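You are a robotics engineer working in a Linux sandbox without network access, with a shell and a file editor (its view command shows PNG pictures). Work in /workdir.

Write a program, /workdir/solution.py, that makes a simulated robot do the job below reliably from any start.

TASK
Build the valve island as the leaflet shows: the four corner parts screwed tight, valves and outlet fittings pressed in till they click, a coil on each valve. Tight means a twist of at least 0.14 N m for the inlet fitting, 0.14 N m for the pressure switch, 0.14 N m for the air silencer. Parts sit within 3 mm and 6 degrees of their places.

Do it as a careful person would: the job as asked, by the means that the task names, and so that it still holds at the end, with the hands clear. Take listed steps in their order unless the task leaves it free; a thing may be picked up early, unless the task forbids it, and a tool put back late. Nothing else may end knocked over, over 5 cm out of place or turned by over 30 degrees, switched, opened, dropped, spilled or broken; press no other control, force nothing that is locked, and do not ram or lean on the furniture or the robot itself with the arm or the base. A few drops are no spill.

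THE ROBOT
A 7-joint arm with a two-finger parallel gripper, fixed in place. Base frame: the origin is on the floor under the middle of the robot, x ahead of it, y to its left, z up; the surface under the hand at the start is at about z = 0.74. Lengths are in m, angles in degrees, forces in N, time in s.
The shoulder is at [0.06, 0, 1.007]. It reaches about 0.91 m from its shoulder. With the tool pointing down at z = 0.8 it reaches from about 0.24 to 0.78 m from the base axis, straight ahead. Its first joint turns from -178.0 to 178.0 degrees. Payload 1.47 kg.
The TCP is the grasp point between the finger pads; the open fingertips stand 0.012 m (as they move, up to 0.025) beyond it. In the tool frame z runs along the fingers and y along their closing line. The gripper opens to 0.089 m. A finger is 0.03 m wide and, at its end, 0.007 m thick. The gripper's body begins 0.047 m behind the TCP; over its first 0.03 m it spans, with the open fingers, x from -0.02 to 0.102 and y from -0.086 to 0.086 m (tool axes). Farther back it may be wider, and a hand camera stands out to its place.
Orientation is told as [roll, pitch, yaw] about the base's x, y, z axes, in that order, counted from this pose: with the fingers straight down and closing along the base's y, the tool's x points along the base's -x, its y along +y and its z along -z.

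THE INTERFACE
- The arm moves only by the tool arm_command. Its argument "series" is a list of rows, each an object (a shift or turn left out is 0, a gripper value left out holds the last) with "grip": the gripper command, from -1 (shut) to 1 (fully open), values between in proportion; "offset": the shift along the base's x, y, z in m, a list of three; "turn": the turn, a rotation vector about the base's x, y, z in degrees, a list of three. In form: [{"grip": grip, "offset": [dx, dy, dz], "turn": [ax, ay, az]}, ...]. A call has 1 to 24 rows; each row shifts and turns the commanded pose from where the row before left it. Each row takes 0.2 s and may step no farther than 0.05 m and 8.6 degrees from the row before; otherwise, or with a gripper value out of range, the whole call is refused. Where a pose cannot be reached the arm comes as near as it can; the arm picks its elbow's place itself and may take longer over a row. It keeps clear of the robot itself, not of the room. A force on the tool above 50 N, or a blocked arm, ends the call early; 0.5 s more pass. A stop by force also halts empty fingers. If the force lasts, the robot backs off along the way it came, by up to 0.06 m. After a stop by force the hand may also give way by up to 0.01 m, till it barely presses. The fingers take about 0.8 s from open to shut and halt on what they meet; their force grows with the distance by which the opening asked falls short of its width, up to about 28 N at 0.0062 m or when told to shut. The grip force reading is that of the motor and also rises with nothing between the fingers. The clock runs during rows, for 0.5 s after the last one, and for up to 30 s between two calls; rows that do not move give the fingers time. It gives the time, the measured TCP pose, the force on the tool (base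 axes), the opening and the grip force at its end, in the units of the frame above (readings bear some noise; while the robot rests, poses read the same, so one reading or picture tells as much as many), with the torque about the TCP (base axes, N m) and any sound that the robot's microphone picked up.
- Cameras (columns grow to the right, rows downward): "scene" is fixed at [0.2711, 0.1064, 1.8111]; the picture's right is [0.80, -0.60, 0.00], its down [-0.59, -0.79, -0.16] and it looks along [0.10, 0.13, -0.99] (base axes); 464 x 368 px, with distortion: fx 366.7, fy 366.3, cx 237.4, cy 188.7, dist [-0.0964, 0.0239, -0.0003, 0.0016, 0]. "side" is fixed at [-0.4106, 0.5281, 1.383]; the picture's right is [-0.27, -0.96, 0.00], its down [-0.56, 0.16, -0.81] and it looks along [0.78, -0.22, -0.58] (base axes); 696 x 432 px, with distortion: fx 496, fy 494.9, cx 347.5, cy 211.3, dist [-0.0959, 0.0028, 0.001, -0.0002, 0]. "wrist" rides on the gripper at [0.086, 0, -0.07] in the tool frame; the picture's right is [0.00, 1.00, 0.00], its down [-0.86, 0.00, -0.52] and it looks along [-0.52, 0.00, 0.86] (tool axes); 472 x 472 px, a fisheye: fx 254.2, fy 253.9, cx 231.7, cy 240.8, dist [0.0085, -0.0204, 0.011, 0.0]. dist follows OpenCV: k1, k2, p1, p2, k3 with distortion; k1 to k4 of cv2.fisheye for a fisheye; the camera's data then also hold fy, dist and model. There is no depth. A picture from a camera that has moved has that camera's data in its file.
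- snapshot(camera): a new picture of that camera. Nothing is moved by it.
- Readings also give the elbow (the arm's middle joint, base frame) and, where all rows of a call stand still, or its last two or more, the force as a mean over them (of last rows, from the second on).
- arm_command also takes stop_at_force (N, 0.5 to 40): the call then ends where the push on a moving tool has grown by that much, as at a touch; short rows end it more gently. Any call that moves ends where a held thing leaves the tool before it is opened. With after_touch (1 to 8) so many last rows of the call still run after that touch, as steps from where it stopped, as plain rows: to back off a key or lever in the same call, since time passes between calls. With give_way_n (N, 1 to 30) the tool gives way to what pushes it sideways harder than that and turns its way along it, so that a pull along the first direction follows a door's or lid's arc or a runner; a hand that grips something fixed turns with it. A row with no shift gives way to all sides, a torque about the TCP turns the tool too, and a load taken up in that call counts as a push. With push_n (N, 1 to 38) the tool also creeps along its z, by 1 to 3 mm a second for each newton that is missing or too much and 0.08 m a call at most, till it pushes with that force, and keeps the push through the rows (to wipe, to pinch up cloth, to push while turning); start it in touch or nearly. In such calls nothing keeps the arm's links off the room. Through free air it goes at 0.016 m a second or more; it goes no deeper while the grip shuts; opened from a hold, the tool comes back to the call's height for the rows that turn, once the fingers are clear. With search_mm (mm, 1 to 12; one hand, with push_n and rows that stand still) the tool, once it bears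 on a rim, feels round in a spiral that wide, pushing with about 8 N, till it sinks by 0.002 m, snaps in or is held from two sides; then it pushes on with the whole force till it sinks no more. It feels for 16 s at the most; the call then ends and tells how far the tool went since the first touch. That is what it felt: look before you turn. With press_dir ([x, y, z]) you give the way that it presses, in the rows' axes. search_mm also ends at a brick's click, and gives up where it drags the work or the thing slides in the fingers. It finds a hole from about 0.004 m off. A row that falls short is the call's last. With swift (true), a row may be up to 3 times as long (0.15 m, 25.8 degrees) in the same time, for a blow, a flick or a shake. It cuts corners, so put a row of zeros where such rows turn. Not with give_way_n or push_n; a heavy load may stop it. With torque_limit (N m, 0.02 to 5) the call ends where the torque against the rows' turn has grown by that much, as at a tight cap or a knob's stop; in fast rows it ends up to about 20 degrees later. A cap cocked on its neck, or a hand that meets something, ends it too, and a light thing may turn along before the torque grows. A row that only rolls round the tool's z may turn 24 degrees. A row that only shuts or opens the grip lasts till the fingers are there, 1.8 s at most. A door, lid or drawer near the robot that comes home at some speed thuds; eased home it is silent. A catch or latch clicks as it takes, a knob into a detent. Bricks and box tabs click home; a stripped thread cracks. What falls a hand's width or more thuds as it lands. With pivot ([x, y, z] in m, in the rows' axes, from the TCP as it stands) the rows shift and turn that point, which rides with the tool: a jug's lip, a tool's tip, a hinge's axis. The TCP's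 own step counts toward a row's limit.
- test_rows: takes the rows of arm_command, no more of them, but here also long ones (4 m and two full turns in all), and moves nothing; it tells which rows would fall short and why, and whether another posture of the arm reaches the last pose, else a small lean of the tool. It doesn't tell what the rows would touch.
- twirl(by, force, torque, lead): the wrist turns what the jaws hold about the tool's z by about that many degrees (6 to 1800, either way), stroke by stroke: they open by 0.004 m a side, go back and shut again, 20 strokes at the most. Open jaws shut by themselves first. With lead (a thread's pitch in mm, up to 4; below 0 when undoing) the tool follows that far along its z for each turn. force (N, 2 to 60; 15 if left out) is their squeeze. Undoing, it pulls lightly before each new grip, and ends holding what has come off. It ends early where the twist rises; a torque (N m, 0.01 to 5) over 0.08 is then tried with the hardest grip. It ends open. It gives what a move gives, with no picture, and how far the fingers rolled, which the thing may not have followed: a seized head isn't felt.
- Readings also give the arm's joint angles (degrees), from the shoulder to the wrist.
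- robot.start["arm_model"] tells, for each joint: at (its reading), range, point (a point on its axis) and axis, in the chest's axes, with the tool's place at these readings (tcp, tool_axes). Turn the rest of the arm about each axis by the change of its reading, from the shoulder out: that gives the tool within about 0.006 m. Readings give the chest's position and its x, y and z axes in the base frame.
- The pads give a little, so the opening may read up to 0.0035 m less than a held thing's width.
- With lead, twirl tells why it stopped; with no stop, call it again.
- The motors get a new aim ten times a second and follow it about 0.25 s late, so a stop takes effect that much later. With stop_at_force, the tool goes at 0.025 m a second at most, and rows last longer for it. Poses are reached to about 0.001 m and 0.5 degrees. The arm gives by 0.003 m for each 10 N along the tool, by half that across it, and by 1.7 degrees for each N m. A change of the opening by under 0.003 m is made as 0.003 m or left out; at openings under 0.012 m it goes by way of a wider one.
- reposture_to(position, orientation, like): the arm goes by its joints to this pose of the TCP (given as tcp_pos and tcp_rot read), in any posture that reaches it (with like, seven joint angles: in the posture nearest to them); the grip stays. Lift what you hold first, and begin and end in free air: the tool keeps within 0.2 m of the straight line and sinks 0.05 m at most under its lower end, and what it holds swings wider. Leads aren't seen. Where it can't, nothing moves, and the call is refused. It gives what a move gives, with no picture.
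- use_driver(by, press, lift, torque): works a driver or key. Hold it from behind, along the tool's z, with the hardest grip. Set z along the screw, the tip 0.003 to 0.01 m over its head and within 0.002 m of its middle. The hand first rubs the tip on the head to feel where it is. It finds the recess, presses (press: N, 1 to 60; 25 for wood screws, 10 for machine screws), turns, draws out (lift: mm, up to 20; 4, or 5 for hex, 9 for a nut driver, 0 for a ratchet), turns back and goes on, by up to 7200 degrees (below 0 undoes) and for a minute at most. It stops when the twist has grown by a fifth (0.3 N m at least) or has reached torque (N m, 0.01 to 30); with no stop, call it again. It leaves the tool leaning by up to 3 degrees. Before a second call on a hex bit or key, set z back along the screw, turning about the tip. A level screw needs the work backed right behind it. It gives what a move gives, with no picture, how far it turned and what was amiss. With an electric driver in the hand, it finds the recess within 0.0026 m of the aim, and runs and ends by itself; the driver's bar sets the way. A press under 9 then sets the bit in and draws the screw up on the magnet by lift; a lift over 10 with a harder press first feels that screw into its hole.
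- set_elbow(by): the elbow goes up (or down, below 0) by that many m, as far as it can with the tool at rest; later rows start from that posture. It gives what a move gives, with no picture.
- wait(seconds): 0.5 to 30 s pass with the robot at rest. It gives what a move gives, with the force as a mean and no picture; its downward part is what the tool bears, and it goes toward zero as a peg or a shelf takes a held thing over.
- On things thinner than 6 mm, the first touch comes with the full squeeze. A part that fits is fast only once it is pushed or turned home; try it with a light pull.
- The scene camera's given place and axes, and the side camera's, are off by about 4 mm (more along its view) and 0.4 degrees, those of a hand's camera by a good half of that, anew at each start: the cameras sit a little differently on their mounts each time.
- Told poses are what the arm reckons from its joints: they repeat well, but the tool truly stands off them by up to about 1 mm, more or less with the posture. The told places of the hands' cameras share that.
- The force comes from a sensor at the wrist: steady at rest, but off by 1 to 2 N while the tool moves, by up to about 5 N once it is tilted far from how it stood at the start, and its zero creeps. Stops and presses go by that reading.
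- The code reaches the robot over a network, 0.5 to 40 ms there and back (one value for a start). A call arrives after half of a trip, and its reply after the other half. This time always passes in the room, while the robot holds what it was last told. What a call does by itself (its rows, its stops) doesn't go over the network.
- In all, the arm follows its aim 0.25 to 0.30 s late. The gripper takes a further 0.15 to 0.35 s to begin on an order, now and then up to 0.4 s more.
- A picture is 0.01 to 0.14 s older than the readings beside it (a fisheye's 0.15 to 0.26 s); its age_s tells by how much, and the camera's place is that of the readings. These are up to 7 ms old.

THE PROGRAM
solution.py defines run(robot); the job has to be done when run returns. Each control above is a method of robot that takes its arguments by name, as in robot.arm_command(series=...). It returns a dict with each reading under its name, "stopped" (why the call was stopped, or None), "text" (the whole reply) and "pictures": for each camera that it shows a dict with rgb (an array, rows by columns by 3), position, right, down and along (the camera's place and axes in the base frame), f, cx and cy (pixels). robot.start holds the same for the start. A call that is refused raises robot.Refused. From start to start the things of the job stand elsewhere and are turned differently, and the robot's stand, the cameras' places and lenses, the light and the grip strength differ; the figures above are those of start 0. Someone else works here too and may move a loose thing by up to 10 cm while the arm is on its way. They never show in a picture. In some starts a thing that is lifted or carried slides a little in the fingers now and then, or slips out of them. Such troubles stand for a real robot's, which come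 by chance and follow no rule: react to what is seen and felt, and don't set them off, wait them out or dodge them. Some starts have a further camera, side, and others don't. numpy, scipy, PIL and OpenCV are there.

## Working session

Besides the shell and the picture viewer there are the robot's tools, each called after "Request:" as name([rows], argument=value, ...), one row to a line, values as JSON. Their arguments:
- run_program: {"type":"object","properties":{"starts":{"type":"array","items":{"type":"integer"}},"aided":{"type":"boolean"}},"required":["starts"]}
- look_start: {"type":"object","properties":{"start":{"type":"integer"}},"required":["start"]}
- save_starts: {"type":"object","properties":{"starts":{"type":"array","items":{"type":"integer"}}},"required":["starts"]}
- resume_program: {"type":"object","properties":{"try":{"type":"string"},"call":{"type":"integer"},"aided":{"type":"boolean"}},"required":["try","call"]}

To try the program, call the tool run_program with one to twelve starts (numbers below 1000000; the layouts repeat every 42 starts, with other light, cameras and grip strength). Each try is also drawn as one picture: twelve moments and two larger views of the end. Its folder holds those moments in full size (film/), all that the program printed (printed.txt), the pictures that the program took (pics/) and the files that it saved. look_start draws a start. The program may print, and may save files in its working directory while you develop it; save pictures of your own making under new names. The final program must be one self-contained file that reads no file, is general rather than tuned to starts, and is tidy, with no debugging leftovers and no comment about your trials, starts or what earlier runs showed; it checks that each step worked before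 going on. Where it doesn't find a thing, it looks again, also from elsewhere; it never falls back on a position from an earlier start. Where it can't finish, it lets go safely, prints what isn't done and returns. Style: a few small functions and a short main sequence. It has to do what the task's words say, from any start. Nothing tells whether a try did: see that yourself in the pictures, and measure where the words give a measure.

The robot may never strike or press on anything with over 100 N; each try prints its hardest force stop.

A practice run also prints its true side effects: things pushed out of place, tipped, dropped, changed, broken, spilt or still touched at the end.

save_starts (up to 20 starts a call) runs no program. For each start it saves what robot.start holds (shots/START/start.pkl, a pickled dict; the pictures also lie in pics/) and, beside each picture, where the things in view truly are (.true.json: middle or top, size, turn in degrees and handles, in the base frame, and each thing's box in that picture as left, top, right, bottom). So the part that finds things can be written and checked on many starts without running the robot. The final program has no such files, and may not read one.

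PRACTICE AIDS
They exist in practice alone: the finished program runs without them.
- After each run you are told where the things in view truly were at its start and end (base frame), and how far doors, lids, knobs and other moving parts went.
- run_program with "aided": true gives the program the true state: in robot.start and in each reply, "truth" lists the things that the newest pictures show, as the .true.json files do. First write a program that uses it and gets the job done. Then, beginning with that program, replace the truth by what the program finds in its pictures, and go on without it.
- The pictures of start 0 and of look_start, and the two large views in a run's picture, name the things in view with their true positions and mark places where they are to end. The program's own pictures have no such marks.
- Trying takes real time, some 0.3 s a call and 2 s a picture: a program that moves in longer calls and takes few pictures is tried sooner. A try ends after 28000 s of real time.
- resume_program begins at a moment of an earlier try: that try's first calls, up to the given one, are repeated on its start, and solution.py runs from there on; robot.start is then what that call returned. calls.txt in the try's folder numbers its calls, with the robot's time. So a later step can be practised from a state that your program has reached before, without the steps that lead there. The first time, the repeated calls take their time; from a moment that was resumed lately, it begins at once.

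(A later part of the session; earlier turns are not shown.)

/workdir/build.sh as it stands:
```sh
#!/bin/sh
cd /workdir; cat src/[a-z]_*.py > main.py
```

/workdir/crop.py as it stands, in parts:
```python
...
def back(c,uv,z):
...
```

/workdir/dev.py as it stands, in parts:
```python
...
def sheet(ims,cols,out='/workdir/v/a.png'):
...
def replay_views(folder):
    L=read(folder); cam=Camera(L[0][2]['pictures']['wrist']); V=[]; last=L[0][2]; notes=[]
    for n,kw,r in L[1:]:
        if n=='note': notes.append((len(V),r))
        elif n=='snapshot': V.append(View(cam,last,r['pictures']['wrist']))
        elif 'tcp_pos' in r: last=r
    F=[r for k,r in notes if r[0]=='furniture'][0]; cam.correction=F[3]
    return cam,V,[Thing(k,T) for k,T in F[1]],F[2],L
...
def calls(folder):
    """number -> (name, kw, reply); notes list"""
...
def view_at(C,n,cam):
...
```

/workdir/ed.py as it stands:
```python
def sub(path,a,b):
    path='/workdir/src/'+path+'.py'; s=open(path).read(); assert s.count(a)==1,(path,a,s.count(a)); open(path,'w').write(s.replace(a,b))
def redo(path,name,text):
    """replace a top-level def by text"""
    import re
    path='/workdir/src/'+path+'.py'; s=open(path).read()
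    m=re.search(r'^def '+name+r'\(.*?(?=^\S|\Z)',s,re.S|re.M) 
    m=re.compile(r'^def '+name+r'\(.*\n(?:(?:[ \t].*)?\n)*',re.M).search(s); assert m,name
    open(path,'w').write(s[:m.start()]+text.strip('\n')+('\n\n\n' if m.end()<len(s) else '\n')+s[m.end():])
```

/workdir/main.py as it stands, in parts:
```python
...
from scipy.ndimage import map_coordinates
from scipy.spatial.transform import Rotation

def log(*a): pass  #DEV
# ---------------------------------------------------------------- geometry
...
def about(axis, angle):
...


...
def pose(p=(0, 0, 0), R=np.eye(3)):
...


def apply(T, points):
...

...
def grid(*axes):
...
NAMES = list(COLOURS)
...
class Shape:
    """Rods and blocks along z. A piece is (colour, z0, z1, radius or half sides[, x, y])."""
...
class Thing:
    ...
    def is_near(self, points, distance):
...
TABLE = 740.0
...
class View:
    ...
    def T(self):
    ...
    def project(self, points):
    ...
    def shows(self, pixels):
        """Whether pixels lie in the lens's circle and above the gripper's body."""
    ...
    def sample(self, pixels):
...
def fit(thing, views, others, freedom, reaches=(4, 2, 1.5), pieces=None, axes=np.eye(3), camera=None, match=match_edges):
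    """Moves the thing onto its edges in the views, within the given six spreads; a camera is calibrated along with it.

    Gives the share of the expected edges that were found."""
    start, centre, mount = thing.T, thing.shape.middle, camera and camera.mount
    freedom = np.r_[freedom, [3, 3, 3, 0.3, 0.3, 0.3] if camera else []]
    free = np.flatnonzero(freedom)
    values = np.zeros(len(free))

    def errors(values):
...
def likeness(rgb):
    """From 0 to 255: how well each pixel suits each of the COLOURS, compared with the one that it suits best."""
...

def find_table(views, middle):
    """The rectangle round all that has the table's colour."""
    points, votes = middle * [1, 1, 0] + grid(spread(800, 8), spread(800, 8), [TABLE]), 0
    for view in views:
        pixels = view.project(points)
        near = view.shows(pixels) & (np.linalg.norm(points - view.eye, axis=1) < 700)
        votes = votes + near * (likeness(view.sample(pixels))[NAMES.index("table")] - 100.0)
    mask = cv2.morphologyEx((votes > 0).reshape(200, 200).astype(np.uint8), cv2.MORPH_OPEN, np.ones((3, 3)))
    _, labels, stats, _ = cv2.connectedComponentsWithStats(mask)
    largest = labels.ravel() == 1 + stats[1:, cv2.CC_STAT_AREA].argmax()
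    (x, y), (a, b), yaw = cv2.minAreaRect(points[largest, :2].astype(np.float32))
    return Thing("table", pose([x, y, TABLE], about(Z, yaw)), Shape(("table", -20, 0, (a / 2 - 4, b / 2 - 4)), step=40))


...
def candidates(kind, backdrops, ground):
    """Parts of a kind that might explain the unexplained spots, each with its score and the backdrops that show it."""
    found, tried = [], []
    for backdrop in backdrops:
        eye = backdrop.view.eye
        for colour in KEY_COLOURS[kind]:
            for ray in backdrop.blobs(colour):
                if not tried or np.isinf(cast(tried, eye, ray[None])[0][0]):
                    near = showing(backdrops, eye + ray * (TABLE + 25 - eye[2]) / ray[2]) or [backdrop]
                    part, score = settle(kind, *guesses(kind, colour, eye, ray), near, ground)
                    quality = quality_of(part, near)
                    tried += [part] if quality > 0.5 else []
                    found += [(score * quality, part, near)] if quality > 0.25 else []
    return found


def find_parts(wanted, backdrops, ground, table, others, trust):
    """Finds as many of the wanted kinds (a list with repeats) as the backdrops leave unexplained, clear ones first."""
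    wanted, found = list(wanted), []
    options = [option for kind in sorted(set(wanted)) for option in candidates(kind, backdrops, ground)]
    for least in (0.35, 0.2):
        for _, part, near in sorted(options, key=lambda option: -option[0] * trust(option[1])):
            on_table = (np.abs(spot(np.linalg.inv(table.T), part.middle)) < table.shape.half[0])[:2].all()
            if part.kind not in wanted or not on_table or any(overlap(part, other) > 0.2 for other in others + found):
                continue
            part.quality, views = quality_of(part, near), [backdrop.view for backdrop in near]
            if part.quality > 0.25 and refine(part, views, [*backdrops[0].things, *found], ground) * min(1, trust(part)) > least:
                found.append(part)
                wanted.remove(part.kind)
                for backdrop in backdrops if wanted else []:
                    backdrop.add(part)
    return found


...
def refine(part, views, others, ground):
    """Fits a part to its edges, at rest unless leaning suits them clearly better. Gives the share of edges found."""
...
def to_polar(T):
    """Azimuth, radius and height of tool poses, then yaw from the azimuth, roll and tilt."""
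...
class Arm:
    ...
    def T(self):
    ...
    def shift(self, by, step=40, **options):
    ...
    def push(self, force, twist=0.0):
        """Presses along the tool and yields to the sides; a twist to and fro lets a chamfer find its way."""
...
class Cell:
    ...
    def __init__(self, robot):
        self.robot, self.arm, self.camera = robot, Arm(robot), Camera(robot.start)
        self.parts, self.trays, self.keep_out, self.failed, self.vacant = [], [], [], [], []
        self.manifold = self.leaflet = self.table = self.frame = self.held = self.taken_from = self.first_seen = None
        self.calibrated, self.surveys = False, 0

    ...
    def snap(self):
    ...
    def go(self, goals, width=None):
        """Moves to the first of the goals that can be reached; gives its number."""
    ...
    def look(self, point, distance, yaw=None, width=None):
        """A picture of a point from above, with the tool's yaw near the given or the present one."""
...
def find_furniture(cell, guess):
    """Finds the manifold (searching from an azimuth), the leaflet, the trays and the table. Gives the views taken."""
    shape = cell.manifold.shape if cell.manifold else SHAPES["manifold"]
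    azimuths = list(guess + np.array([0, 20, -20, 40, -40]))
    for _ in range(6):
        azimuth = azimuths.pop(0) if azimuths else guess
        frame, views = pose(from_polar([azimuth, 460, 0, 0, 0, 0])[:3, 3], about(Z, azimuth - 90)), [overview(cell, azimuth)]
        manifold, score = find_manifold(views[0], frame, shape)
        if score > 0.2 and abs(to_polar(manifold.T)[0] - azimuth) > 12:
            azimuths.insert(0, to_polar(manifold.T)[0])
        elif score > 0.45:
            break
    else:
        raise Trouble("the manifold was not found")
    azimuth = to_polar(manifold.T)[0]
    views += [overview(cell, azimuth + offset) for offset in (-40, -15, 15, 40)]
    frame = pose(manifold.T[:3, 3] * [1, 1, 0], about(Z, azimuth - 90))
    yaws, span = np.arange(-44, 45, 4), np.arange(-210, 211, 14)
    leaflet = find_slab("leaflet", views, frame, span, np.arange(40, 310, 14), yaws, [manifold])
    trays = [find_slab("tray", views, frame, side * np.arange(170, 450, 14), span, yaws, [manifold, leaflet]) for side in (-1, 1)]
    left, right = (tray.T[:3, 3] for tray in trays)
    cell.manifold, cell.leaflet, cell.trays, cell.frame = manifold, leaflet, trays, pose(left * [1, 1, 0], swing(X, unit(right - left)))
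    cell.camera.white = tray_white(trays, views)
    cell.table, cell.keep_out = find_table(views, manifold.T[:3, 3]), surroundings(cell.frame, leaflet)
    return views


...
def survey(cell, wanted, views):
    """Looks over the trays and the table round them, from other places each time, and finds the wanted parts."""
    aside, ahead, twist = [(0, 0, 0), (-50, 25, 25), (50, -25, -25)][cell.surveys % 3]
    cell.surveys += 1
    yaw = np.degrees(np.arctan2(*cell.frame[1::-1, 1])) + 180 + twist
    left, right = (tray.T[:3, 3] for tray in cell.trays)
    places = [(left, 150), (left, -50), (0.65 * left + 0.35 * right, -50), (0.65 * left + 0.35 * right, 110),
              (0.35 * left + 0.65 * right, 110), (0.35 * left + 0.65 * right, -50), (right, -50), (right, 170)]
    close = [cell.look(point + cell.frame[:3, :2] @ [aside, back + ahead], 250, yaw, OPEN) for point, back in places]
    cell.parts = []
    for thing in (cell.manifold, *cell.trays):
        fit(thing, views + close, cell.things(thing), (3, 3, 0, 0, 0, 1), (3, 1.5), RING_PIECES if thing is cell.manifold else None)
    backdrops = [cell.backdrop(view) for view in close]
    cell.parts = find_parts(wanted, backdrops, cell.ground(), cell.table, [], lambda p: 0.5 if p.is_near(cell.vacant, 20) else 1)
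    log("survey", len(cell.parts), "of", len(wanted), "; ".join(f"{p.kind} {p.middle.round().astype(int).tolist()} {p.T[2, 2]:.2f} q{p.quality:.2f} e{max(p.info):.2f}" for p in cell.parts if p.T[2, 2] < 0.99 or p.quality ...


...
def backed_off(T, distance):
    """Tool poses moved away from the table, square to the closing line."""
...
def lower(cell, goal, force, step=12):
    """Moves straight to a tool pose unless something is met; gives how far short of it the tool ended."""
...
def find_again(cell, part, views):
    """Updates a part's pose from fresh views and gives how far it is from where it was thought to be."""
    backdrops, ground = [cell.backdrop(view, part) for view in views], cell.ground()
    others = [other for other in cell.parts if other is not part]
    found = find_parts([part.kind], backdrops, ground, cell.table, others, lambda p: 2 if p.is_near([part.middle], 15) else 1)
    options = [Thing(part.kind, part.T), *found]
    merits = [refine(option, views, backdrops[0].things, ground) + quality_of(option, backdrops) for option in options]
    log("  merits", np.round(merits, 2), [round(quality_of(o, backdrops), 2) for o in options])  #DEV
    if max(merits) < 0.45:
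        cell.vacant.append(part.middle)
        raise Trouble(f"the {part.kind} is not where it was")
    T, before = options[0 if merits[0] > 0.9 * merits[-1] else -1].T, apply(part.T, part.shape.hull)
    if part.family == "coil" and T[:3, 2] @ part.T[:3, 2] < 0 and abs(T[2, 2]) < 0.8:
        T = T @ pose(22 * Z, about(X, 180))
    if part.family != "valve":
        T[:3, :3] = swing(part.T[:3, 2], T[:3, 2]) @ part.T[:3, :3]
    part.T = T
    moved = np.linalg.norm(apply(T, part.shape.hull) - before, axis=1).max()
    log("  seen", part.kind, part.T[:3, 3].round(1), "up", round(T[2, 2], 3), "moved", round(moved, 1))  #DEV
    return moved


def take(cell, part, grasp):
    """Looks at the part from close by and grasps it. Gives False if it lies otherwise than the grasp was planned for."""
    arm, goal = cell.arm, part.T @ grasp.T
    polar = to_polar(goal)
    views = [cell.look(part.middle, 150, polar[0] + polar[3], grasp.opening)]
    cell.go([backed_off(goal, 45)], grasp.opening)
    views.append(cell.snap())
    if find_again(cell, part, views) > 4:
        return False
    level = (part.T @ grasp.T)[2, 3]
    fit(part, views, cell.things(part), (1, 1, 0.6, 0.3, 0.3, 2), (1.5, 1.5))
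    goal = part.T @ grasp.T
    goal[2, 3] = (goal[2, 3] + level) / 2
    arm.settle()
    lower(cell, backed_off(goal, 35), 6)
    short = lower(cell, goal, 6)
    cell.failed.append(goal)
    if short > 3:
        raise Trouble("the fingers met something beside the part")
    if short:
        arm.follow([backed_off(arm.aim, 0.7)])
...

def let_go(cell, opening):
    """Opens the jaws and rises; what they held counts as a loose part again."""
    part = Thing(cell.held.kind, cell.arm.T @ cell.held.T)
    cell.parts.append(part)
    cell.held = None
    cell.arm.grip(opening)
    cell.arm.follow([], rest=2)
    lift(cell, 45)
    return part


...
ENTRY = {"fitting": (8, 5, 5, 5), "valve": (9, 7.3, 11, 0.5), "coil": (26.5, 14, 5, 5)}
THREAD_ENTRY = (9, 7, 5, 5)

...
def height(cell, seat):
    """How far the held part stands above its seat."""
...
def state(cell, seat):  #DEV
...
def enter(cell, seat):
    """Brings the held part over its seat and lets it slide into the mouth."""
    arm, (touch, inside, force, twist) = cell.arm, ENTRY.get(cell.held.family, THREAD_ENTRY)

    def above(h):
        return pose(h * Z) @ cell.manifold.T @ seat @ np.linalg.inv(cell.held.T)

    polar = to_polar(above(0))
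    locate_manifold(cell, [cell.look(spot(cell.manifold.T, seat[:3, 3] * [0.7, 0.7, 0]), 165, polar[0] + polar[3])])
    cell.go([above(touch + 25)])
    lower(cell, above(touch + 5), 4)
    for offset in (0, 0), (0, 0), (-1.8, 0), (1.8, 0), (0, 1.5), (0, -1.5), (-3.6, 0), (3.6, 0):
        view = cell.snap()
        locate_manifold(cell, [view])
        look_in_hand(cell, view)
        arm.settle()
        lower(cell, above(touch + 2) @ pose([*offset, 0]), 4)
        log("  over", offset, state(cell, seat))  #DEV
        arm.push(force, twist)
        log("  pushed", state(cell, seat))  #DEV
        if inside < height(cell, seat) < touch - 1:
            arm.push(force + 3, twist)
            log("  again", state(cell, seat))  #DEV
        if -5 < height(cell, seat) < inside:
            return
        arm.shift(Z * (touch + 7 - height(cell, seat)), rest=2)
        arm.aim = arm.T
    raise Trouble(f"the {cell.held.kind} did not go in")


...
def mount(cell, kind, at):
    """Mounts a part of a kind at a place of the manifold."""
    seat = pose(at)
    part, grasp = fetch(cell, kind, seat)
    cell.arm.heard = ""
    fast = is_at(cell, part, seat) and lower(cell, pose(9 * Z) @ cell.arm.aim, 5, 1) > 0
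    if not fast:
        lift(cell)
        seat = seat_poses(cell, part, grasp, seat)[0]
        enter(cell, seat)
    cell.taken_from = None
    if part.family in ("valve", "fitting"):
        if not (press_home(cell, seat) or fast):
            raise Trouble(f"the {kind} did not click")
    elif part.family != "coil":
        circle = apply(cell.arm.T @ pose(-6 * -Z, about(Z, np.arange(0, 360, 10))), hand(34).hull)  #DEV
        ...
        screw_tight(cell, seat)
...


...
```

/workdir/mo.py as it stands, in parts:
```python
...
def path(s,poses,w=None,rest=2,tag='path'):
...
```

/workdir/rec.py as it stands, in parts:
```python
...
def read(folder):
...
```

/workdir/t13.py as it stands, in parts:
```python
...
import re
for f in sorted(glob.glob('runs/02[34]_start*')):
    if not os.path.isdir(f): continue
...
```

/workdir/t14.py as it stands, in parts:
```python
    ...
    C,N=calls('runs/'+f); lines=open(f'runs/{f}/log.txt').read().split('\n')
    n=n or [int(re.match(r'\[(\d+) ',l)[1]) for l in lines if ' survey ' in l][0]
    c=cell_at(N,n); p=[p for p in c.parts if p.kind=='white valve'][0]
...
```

```bash
cd /workdir && grep -ho "white valve \[[^;]*" runs/02[1-4]_start*/log.txt | grep " q" | awk '{print $(NF-2),$(NF-1),$NF}' | sort | uniq -c | sort -k3 | head -60; echo; grep -h "survey" runs/02[1-4]_start*/log.txt | wc -l;  grep "survey" runs/02[1-4]_start*/log.txt | awk '$4!=$6' | cut -c1-200; grep -ho "[a-z]* \[[^;]*" runs/02[1-4]_start*/log.txt | grep " q0.[23]" | awk '{print $1,$(NF-2),$(NF-1),$NF}' | sort -k3 | head -30
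```

```text
      1 1.00 q0.26 e0.72
      1 1.00 q0.36 e0.66
      1 1.00 q0.36 e0.75
      1 1.00 q0.39 e0.72
      1 1.00 q0.40 e0.61
      1 1.00 q0.42 e0.60
      1 -0.00 q0.53 e0.73
      1 -0.00 q0.57 e0.76
      1 -0.00 q0.59 e0.76
      1 -0.00 q0.60 e0.70
      1 -0.00 q0.63 e0.71
      1 -0.00 q0.63 e0.75
      1 -0.00 q0.65 e0.69
      1 -0.00 q0.65 e0.75
      1 -0.00 q0.66 e0.75
      1 0.00 q0.70 e0.36
      1 0.00 q0.70 e0.74
      1 -0.00 q0.72 e0.36
      1 0.20 q0.74 e0.77
      1 0.00 q0.75 e0.76
      1 0.00 q0.76 e0.81
      1 0.00 q0.80 e0.77
      1 -0.00 q0.80 e0.78
      1 0.00 q0.80 e0.78
      1 0.00 q0.80 e0.82
      1 -0.00 q0.81 e0.76
      1 0.00 q0.81 e0.76
      1 0.00 q0.81 e0.83
      1 0.00 q0.82 e0.81
      1 0.00 q0.82 e0.82
      1 0.00 q0.83 e0.74
      1 0.00 q0.83 e0.80
      1 0.00 q0.83 e0.83
      1 0.00 q0.84 e0.75
      1 -0.00 q0.85 e0.78
      1 0.00 q0.85 e0.82

96
runs/023_start9/log.txt:[194 468] survey 18 of 19 green valve [440, 534, 751] -0.00 q0.82 e0.81; white valve [284, 321, 752] -0.00 q0.53 e0.73; silencer [745, 118, 774] 1.00 q0.63 e0.39; inlet [733, 2
runs/024_start29/log.txt:[575 1382] survey 9 of 10 red valve [466, 541, 751] -0.00 q0.78 e0.74; blue fitting [631, -6, 747] -0.00 q0.61 e0.79
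valve 1.00 q0.26 e0.72
fitting 0.00 q0.26 e0.75
fitting -0.00 q0.27 e0.82
fitting -0.00 q0.28 e0.85
fitting -0.00 q0.29 e0.79
coil 1.00 q0.31 e0.72
fitting -0.00 q0.31 e0.72
fitting -0.00 q0.31 e0.73
valve 1.00 q0.32 e0.36
coil 1.00 q0.32 e0.63
fitting -0.00 q0.32 e0.77
fitting -0.00 q0.33 e0.72
fitting -0.00 q0.33 e0.79
fitting -0.00 q0.34 e0.52
fitting 0.00 q0.34 e0.71
fitting 0.00 q0.34 e0.73
fitting -0.00 q0.34 e0.76
fitting 0.00 q0.34 e0.77
fitting -0.00 q0.34 e0.78
fitting 0.00 q0.35 e0.69
coil 1.00 q0.35 e0.72
coil 1.00 q0.35 e0.72
fitting -0.00 q0.35 e0.72
coil 1.00 q0.35 e0.76
coil 1.00 q0.35 e0.77
fitting -0.00 q0.35 e0.77
fitting -0.00 q0.35 e0.80
fitting 0.00 q0.36 e0.63
valve 1.00 q0.36 e0.66
fitting 0.00 q0.36 e0.75
```

```bash
cd /workdir && cp -r src src_024 && python3 - <<'E'
from ed import *
redo('c_find','find_table','''
def find_table(views, frame):
    """The rectangle that has the table's colour, square to its front edge. The frame runs from tray to tray."""
    xs, ys = np.arange(-440, 960, 8), np.arange(-400, 640, 8)
    points, votes = apply(frame, grid(xs, ys, [TABLE])), 0
    for view in views:
        pixels = view.project(points)
        near = view.shows(pixels) & (np.linalg.norm(points - view.eye, axis=1) < 700)
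        votes = votes + near * (likeness(view.sample(pixels))[NAMES.index("table")] - 100.0)
    mask = cv2.morphologyEx((votes > 0).reshape(len(xs), -1).astype(np.uint8), cv2.MORPH_OPEN, np.ones((3, 3)))
    _, labels, stats, _ = cv2.connectedComponentsWithStats(mask)
    top, front = labels == 1 + stats[1:, cv2.CC_STAT_AREA].argmax(), np.abs(xs - 350) < 450
    slope, edge = siegelslopes(ys[top.argmax(1)][front], xs[front])
    frame = frame @ pose([0, edge, TABLE], about(Z, np.degrees(np.arctan(slope))))
    (left, right), (_, depth), _ = np.percentile(apply(np.linalg.inv(frame), points[top.ravel()]), [0, 100], axis=0).T
    return Thing("table", frame @ pose([(left + right) / 2, depth / 2, 0]), Shape(("table", -20, 0, ((right - left) / 2, depth / 2)), step=40))
''')
sub('a_geo','from scipy.spatial.transform import Rotation\n','from scipy.spatial.transform import Rotation\nfrom scipy.stats import siegelslopes\n')
sub('e_world','find_table(views, manifold.T[:3, 3])','find_table(views, cell.frame)')
E
./build.sh; cat > t19.py <<'E'
from dev import *
import re
ims=[]
for f in sorted(glob.glob('runs/02[34]_start*')):
    if not os.path.isdir(f): continue
    C,N=calls(f); c=pickle.loads([x for x in N if x[0]=='cell'][0][2])
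    n=[int(re.match(r'\[(\d+) ',l)[1]) for l in open(f+'/log.txt') if 'calibrated' in l][0]
    ns=[k for k in C if C[k][0]=='snapshot' and k<=n and 'wrist' in C[k][2]['pictures']][-8:-3]
    V=[view_at(C,k,c.camera) for k in ns]
    t=find_table(V,c.frame)
    print(f[5:],apply(np.linalg.inv(c.frame)@t.T, grid([-1,1],[-1,1],[0])*t.shape.half[0])[:,:2].round().astype(int).tolist(),flush=True)
    xs,ys=np.arange(-440,960,4),np.arange(-400,640,4); P=apply(c.frame,grid(xs,ys,[TABLE])); acc=0; w=0
    for v in V:
        px=v.project(P); ok=v.shows(px)&(np.linalg.norm(P-v.eye,axis=1)<700); acc=acc+ok[:,None]*v.sample(px); w=w+ok
    im=(acc/(w[:,None]+1e-6)*200).clip(0,255).reshape(len(xs),len(ys),3).transpose(1,0,2)[::-1,:,::-1].astype(np.uint8).copy()
    q=apply(np.linalg.inv(c.frame)@t.T, np.array([[-1,-1,0],[1,-1,0],[1,1,0],[-1,1,0]])*t.shape.half[0])
    cv2.polylines(im,[np.c_[(q[:,0]+440)/4,len(ys)-1-(q[:,1]+400)/4].astype(np.int32)],True,(0,255,255),1); cv2.putText(im,f[5:],(4,14),0,.45,(0,0,255),1); ims.append(im)
sheet(ims,4)
E
python3 t19.py
```

```text
Traceback (most recent call last):
  File "/workdir/t19.py", line 7, in <module>
    n=[int(re.match(r'\[(\d+) ',l)[1]) for l in open(f+'/log.txt') if 'calibrated' in l][0]
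      ~~~~~~~~~~~~~~~~~~~~~~~~~~~~~~~~~~~~~~~~~~~~~~~~~~~~~~~~~~~~~~~~~~~~~~~~~~~~~~~~~~^^^
IndexError: list index out of range
```

View /workdir/v/a.png

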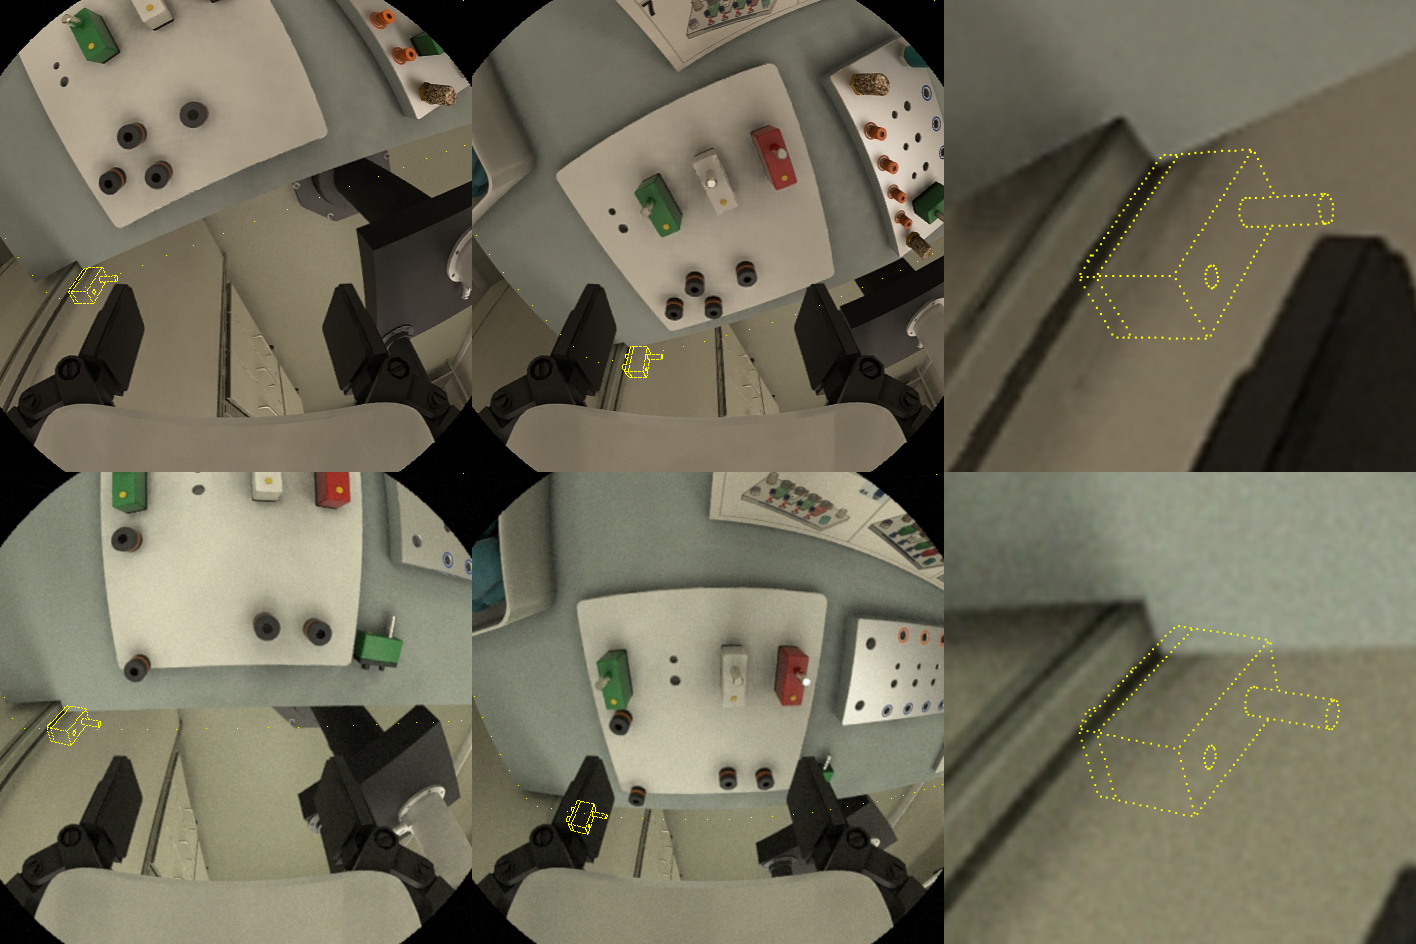

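```bash
cd /workdir && python3 - <<'E'
s=open('t19.py').read()
s=s.replace("if 'calibrated' in l][0]","if ' survey ' in l][0]").replace("[-8:-3]","[-16:-11]")
open('t19.py','w').write(s)
E
python3 t19.py
```

```text
023_start10 [[-376, -200], [-376, 480], [856, -200], [856, 480]]
023_start11 [[-368, -200], [-368, 440], [856, -200], [856, 440]]
023_start12 [[-384, -200], [-384, 424], [848, -200], [848, 424]]
023_start14 [[-376, -192], [-376, 424], [856, -192], [856, 424]]
023_start16 [[-376, -200], [-376, 400], [856, -200], [856, 400]]
023_start21 [[-384, -200], [-384, 376], [848, -200], [848, 376]]
023_start22 [[-400, -200], [-400, 368], [832, -200], [832, 368]]
023_start24 [[-384, -200], [-384, 472], [848, -200], [848, 472]]
023_start25 [[-366, -206], [-378, 433], [868, -182], [856, 456]]
023_start26 [[-384, -200], [-384, 480], [848, -200], [848, 480]]
023_start30 [[166, -242], [72, 417], [921, -134], [827, 525]]
023_start9 [[-391, -142], [-356, 462], [851, -215], [886, 389]]
024_start27 [[-405, -166], [-385, 521], [832, -202], [852, 486]]
024_start28 [[-376, -200], [-376, 488], [856, -200], [856, 488]]
024_start29 [[-384, -200], [-384, 360], [856, -200], [856, 360]]
024_start31 [[-374, -209], [-389, 479], [860, -182], [845, 506]]
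024_start32 [[-376, -192], [-376, 384], [856, -192], [856, 384]]
024_start33 [[-368, -200], [-368, 432], [856, -200], [856, 432]]
024_start36 [[-376, -208], [-376, 376], [856, -208], [856, 376]]
024_start38 [[-412, -160], [-394, 550], [829, -191], [847, 518]]
024_start39 [[-372, -171], [-360, 495], [864, -194], [876, 472]]
024_start40 [[-370, -207], [-385, 352], [866, -173], [851, 386]]
024_start41 [[-392, -200], [-392, 488], [840, -200], [840, 488]]
024_start51 [[-383, -141], [-344, 466], [853, -220], [891, 387]]
```

View /workdir/v/a.png

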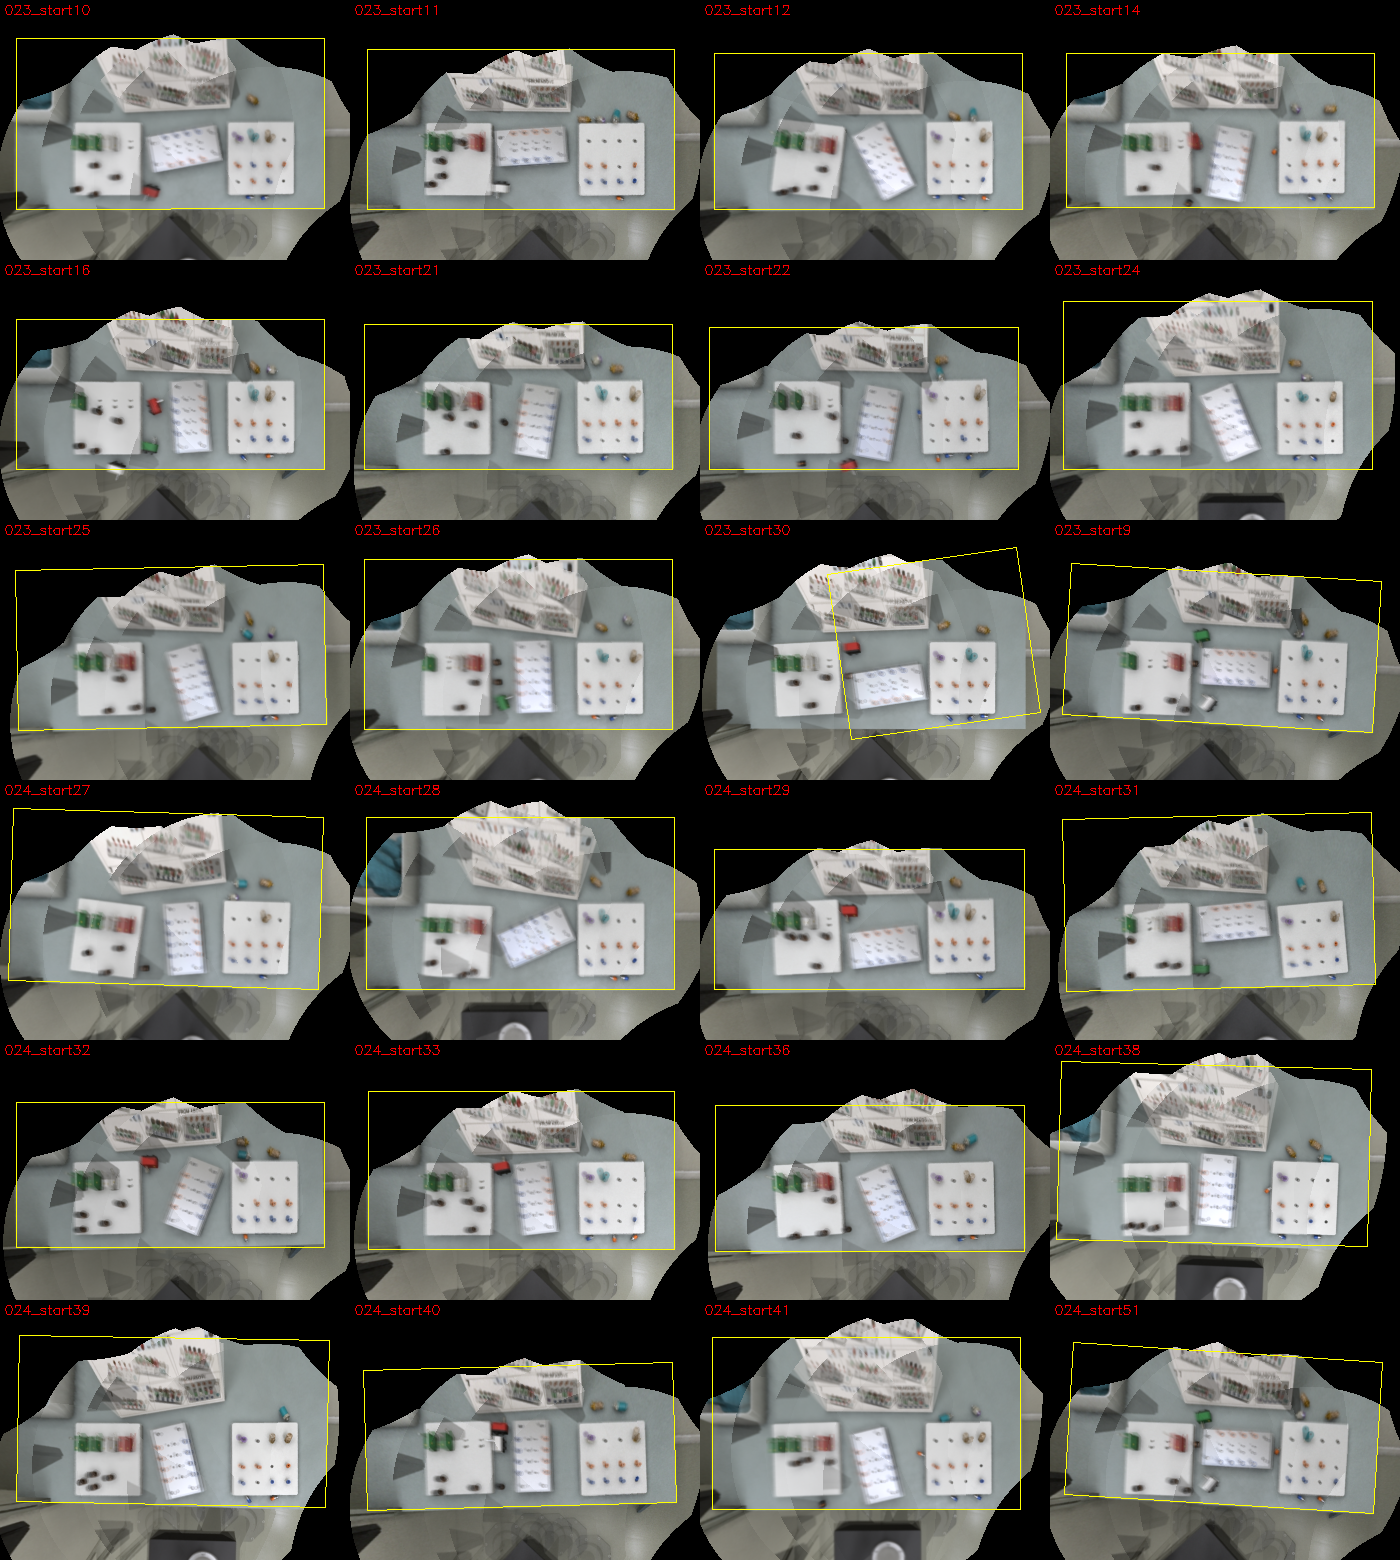

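```bash
cd /workdir && python3 - <<'E'
from ed import *
redo('c_find','find_table','''
def find_table(views, frame):
    """The rectangle that has the table's colour, square to its front edge. The frame's x runs from tray to tray."""
    xs, ys = np.arange(-440, 960, 8), np.arange(-360, 600, 4)
    points = apply(frame, grid(xs, ys, [TABLE]))
    votes = 1e4 * np.outer(np.abs(xs - 300) < 450, np.abs(ys) < 100).ravel()
    for view in views:
        pixels = view.project(points)
        near = view.shows(pixels) & (np.linalg.norm(points - view.eye, axis=1) < 700)
        votes += near * (likeness(view.sample(pixels))[NAMES.index("table")] - 100.0)
    mask = cv2.morphologyEx((votes > 0).reshape(len(xs), -1).astype(np.uint8), cv2.MORPH_OPEN, np.ones((3, 5)))
    _, labels, stats, _ = cv2.connectedComponentsWithStats(mask)
    top, columns = labels == 1 + stats[1:, cv2.CC_STAT_AREA].argmax(), np.abs(xs - 300) < 500
    slope, edge = siegelslopes(ys[top.argmax(1)][columns], xs[columns])
    frame = frame @ pose([0, edge, TABLE], about(Z, np.degrees(np.arctan(slope))))
    x, y, _ = apply(np.linalg.inv(frame), points[top.ravel()]).T
    shape = Shape(("table", -20, 0, (np.ptp(x) / 2, y.max() / 2)), step=40)
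    return Thing("table", frame @ pose([(x.min() + x.max()) / 2, y.max() / 2, 0]), shape)
''')
sub('c_find','''    for least in (0.35, 0.2):
''','''    for colours, edges in (0.25, 0.5), (0.25, 0.35), (0.1, 0.55), (0.25, 0.2):
''')
sub('c_find','''< table.shape.half[0])[:2].all()''','''< table.shape.half[0] + 10)[:2].all()''')
sub('c_find','''if part.quality > 0.25 and refine(part, views, [*backdrops[0].things, *found], ground) * min(1, trust(part)) > least:''','''if part.quality > colours and refine(part, views, [*backdrops[0].things, *found], ground) * min(1, trust(part)) > edges:''')
sub('c_find','''if quality > 0.25 else []''','''if quality > 0.1 else []''')
sub('g_job','''    found = find_parts([part.kind], backdrops, ground, cell.table, others, lambda p: 2 if p.is_near([part.middle], 15) else 1)
''','''    found = find_parts([part.kind], backdrops, ground, cell.table, others,
                       lambda p: p.is_near([part.middle], 15) + p.is_near([part.middle], 140))
''')
sub('g_job','''    if max(merits) < 0.45:
        cell.vacant.append(part.middle)
''','''    if max(merits) < 0.35:
''')
sub('g_job','''    polar = to_polar(goal)
    views = [cell.look(part.middle, 150, polar[0] + polar[3], grasp.opening)]
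    cell.go([backed_off(goal, 45)], grasp.opening)
    views.append(cell.snap())
    if find_again(cell, part, views) > 4:
        return False
''','''    polar = to_polar(goal)
    cell.doubted.append(part.middle)
    views = [cell.look(part.middle, 150, polar[0] + polar[3], grasp.opening)]
    cell.go([backed_off(goal, 45)], grasp.opening)
    views.append(cell.snap())
    moved = find_again(cell, part, views)
    cell.doubted.pop()
    if moved > 4:
        return False
''')
sub('e_world','self.failed, self.vacant =','self.failed, self.doubted =')
sub('e_world','cell.vacant','cell.doubted')
sub('g_job','THREAD_ENTRY = (9, 7, 5, 5)','THREAD_ENTRY = (9, 8, 5, 5)')
sub('g_job','''        if inside < height(cell, seat) < touch - 1:''','''        if inside - 1 < height(cell, seat) < touch - 1:''')
sub('g_job','''        arm.shift(Z * (touch + 7 - height(cell, seat)), rest=2)
        arm.aim = arm.T
''','''        arm.push(1)
        if is_caught(cell, max(3, touch + 7 - height(cell, seat))):
            log("  caught", state(cell, seat))  #DEV
            return
        arm.aim = arm.T
''')
sub('g_job','''def let_go(cell, opening):''','''def is_caught(cell, rise):
    """Lifts the held part gently; gives whether something holds it back."""
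    return lower(cell, pose(rise * Z) @ cell.arm.aim, 5, 1) > 0


def let_go(cell, opening):''')
sub('g_job','''lower(cell, pose(9 * Z) @ cell.arm.aim, 5, 1) > 0
    if not fast''','''is_caught(cell, 9)
    if not fast''')
E
./build.sh; python3 t19.py
```

```text
023_start10 [[-376, -200], [-376, 484], [856, -200], [856, 484]]
023_start11 [[-368, -204], [-368, 440], [856, -204], [856, 440]]
023_start12 [[-384, -204], [-384, 428], [848, -204], [848, 428]]
023_start14 [[-379, -189], [-373, 433], [856, -201], [862, 421]]
023_start16 [[-376, -200], [-376, 400], [856, -200], [856, 400]]
023_start21 [[-384, -200], [-384, 376], [848, -200], [848, 376]]
023_start22 [[-400, -212], [-407, 361], [835, -197], [828, 376]]
023_start24 [[-384, -200], [-384, 472], [848, -200], [848, 472]]
023_start25 [[-366, -210], [-380, 434], [868, -183], [854, 462]]
023_start26 [[-384, -200], [-384, 484], [848, -200], [848, 484]]
023_start30 [[-368, -196], [-368, 476], [856, -196], [856, 476]]
023_start9 [[-392, -143], [-355, 464], [851, -219], [887, 389]]
024_start27 [[-405, -169], [-385, 521], [833, -204], [852, 486]]
024_start28 [[-376, -204], [-376, 488], [856, -204], [856, 488]]
024_start29 [[-379, -216], [-388, 351], [860, -197], [851, 370]]
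024_start31 [[-374, -214], [-392, 480], [861, -182], [843, 512]]
024_start32 [[-375, -203], [-384, 371], [858, -185], [849, 390]]
024_start33 [[-368, -200], [-368, 436], [856, -200], [856, 436]]
024_start36 [[-374, -219], [-385, 363], [862, -197], [851, 385]]
024_start38 [[-414, -157], [-388, 562], [824, -201], [849, 518]]
024_start39 [[-374, -170], [-358, 500], [861, -199], [877, 470]]
024_start40 [[-370, -210], [-386, 355], [866, -174], [850, 391]]
024_start41 [[-392, -200], [-392, 488], [840, -200], [840, 488]]
024_start51 [[-381, -144], [-343, 465], [853, -221], [891, 388]]
```

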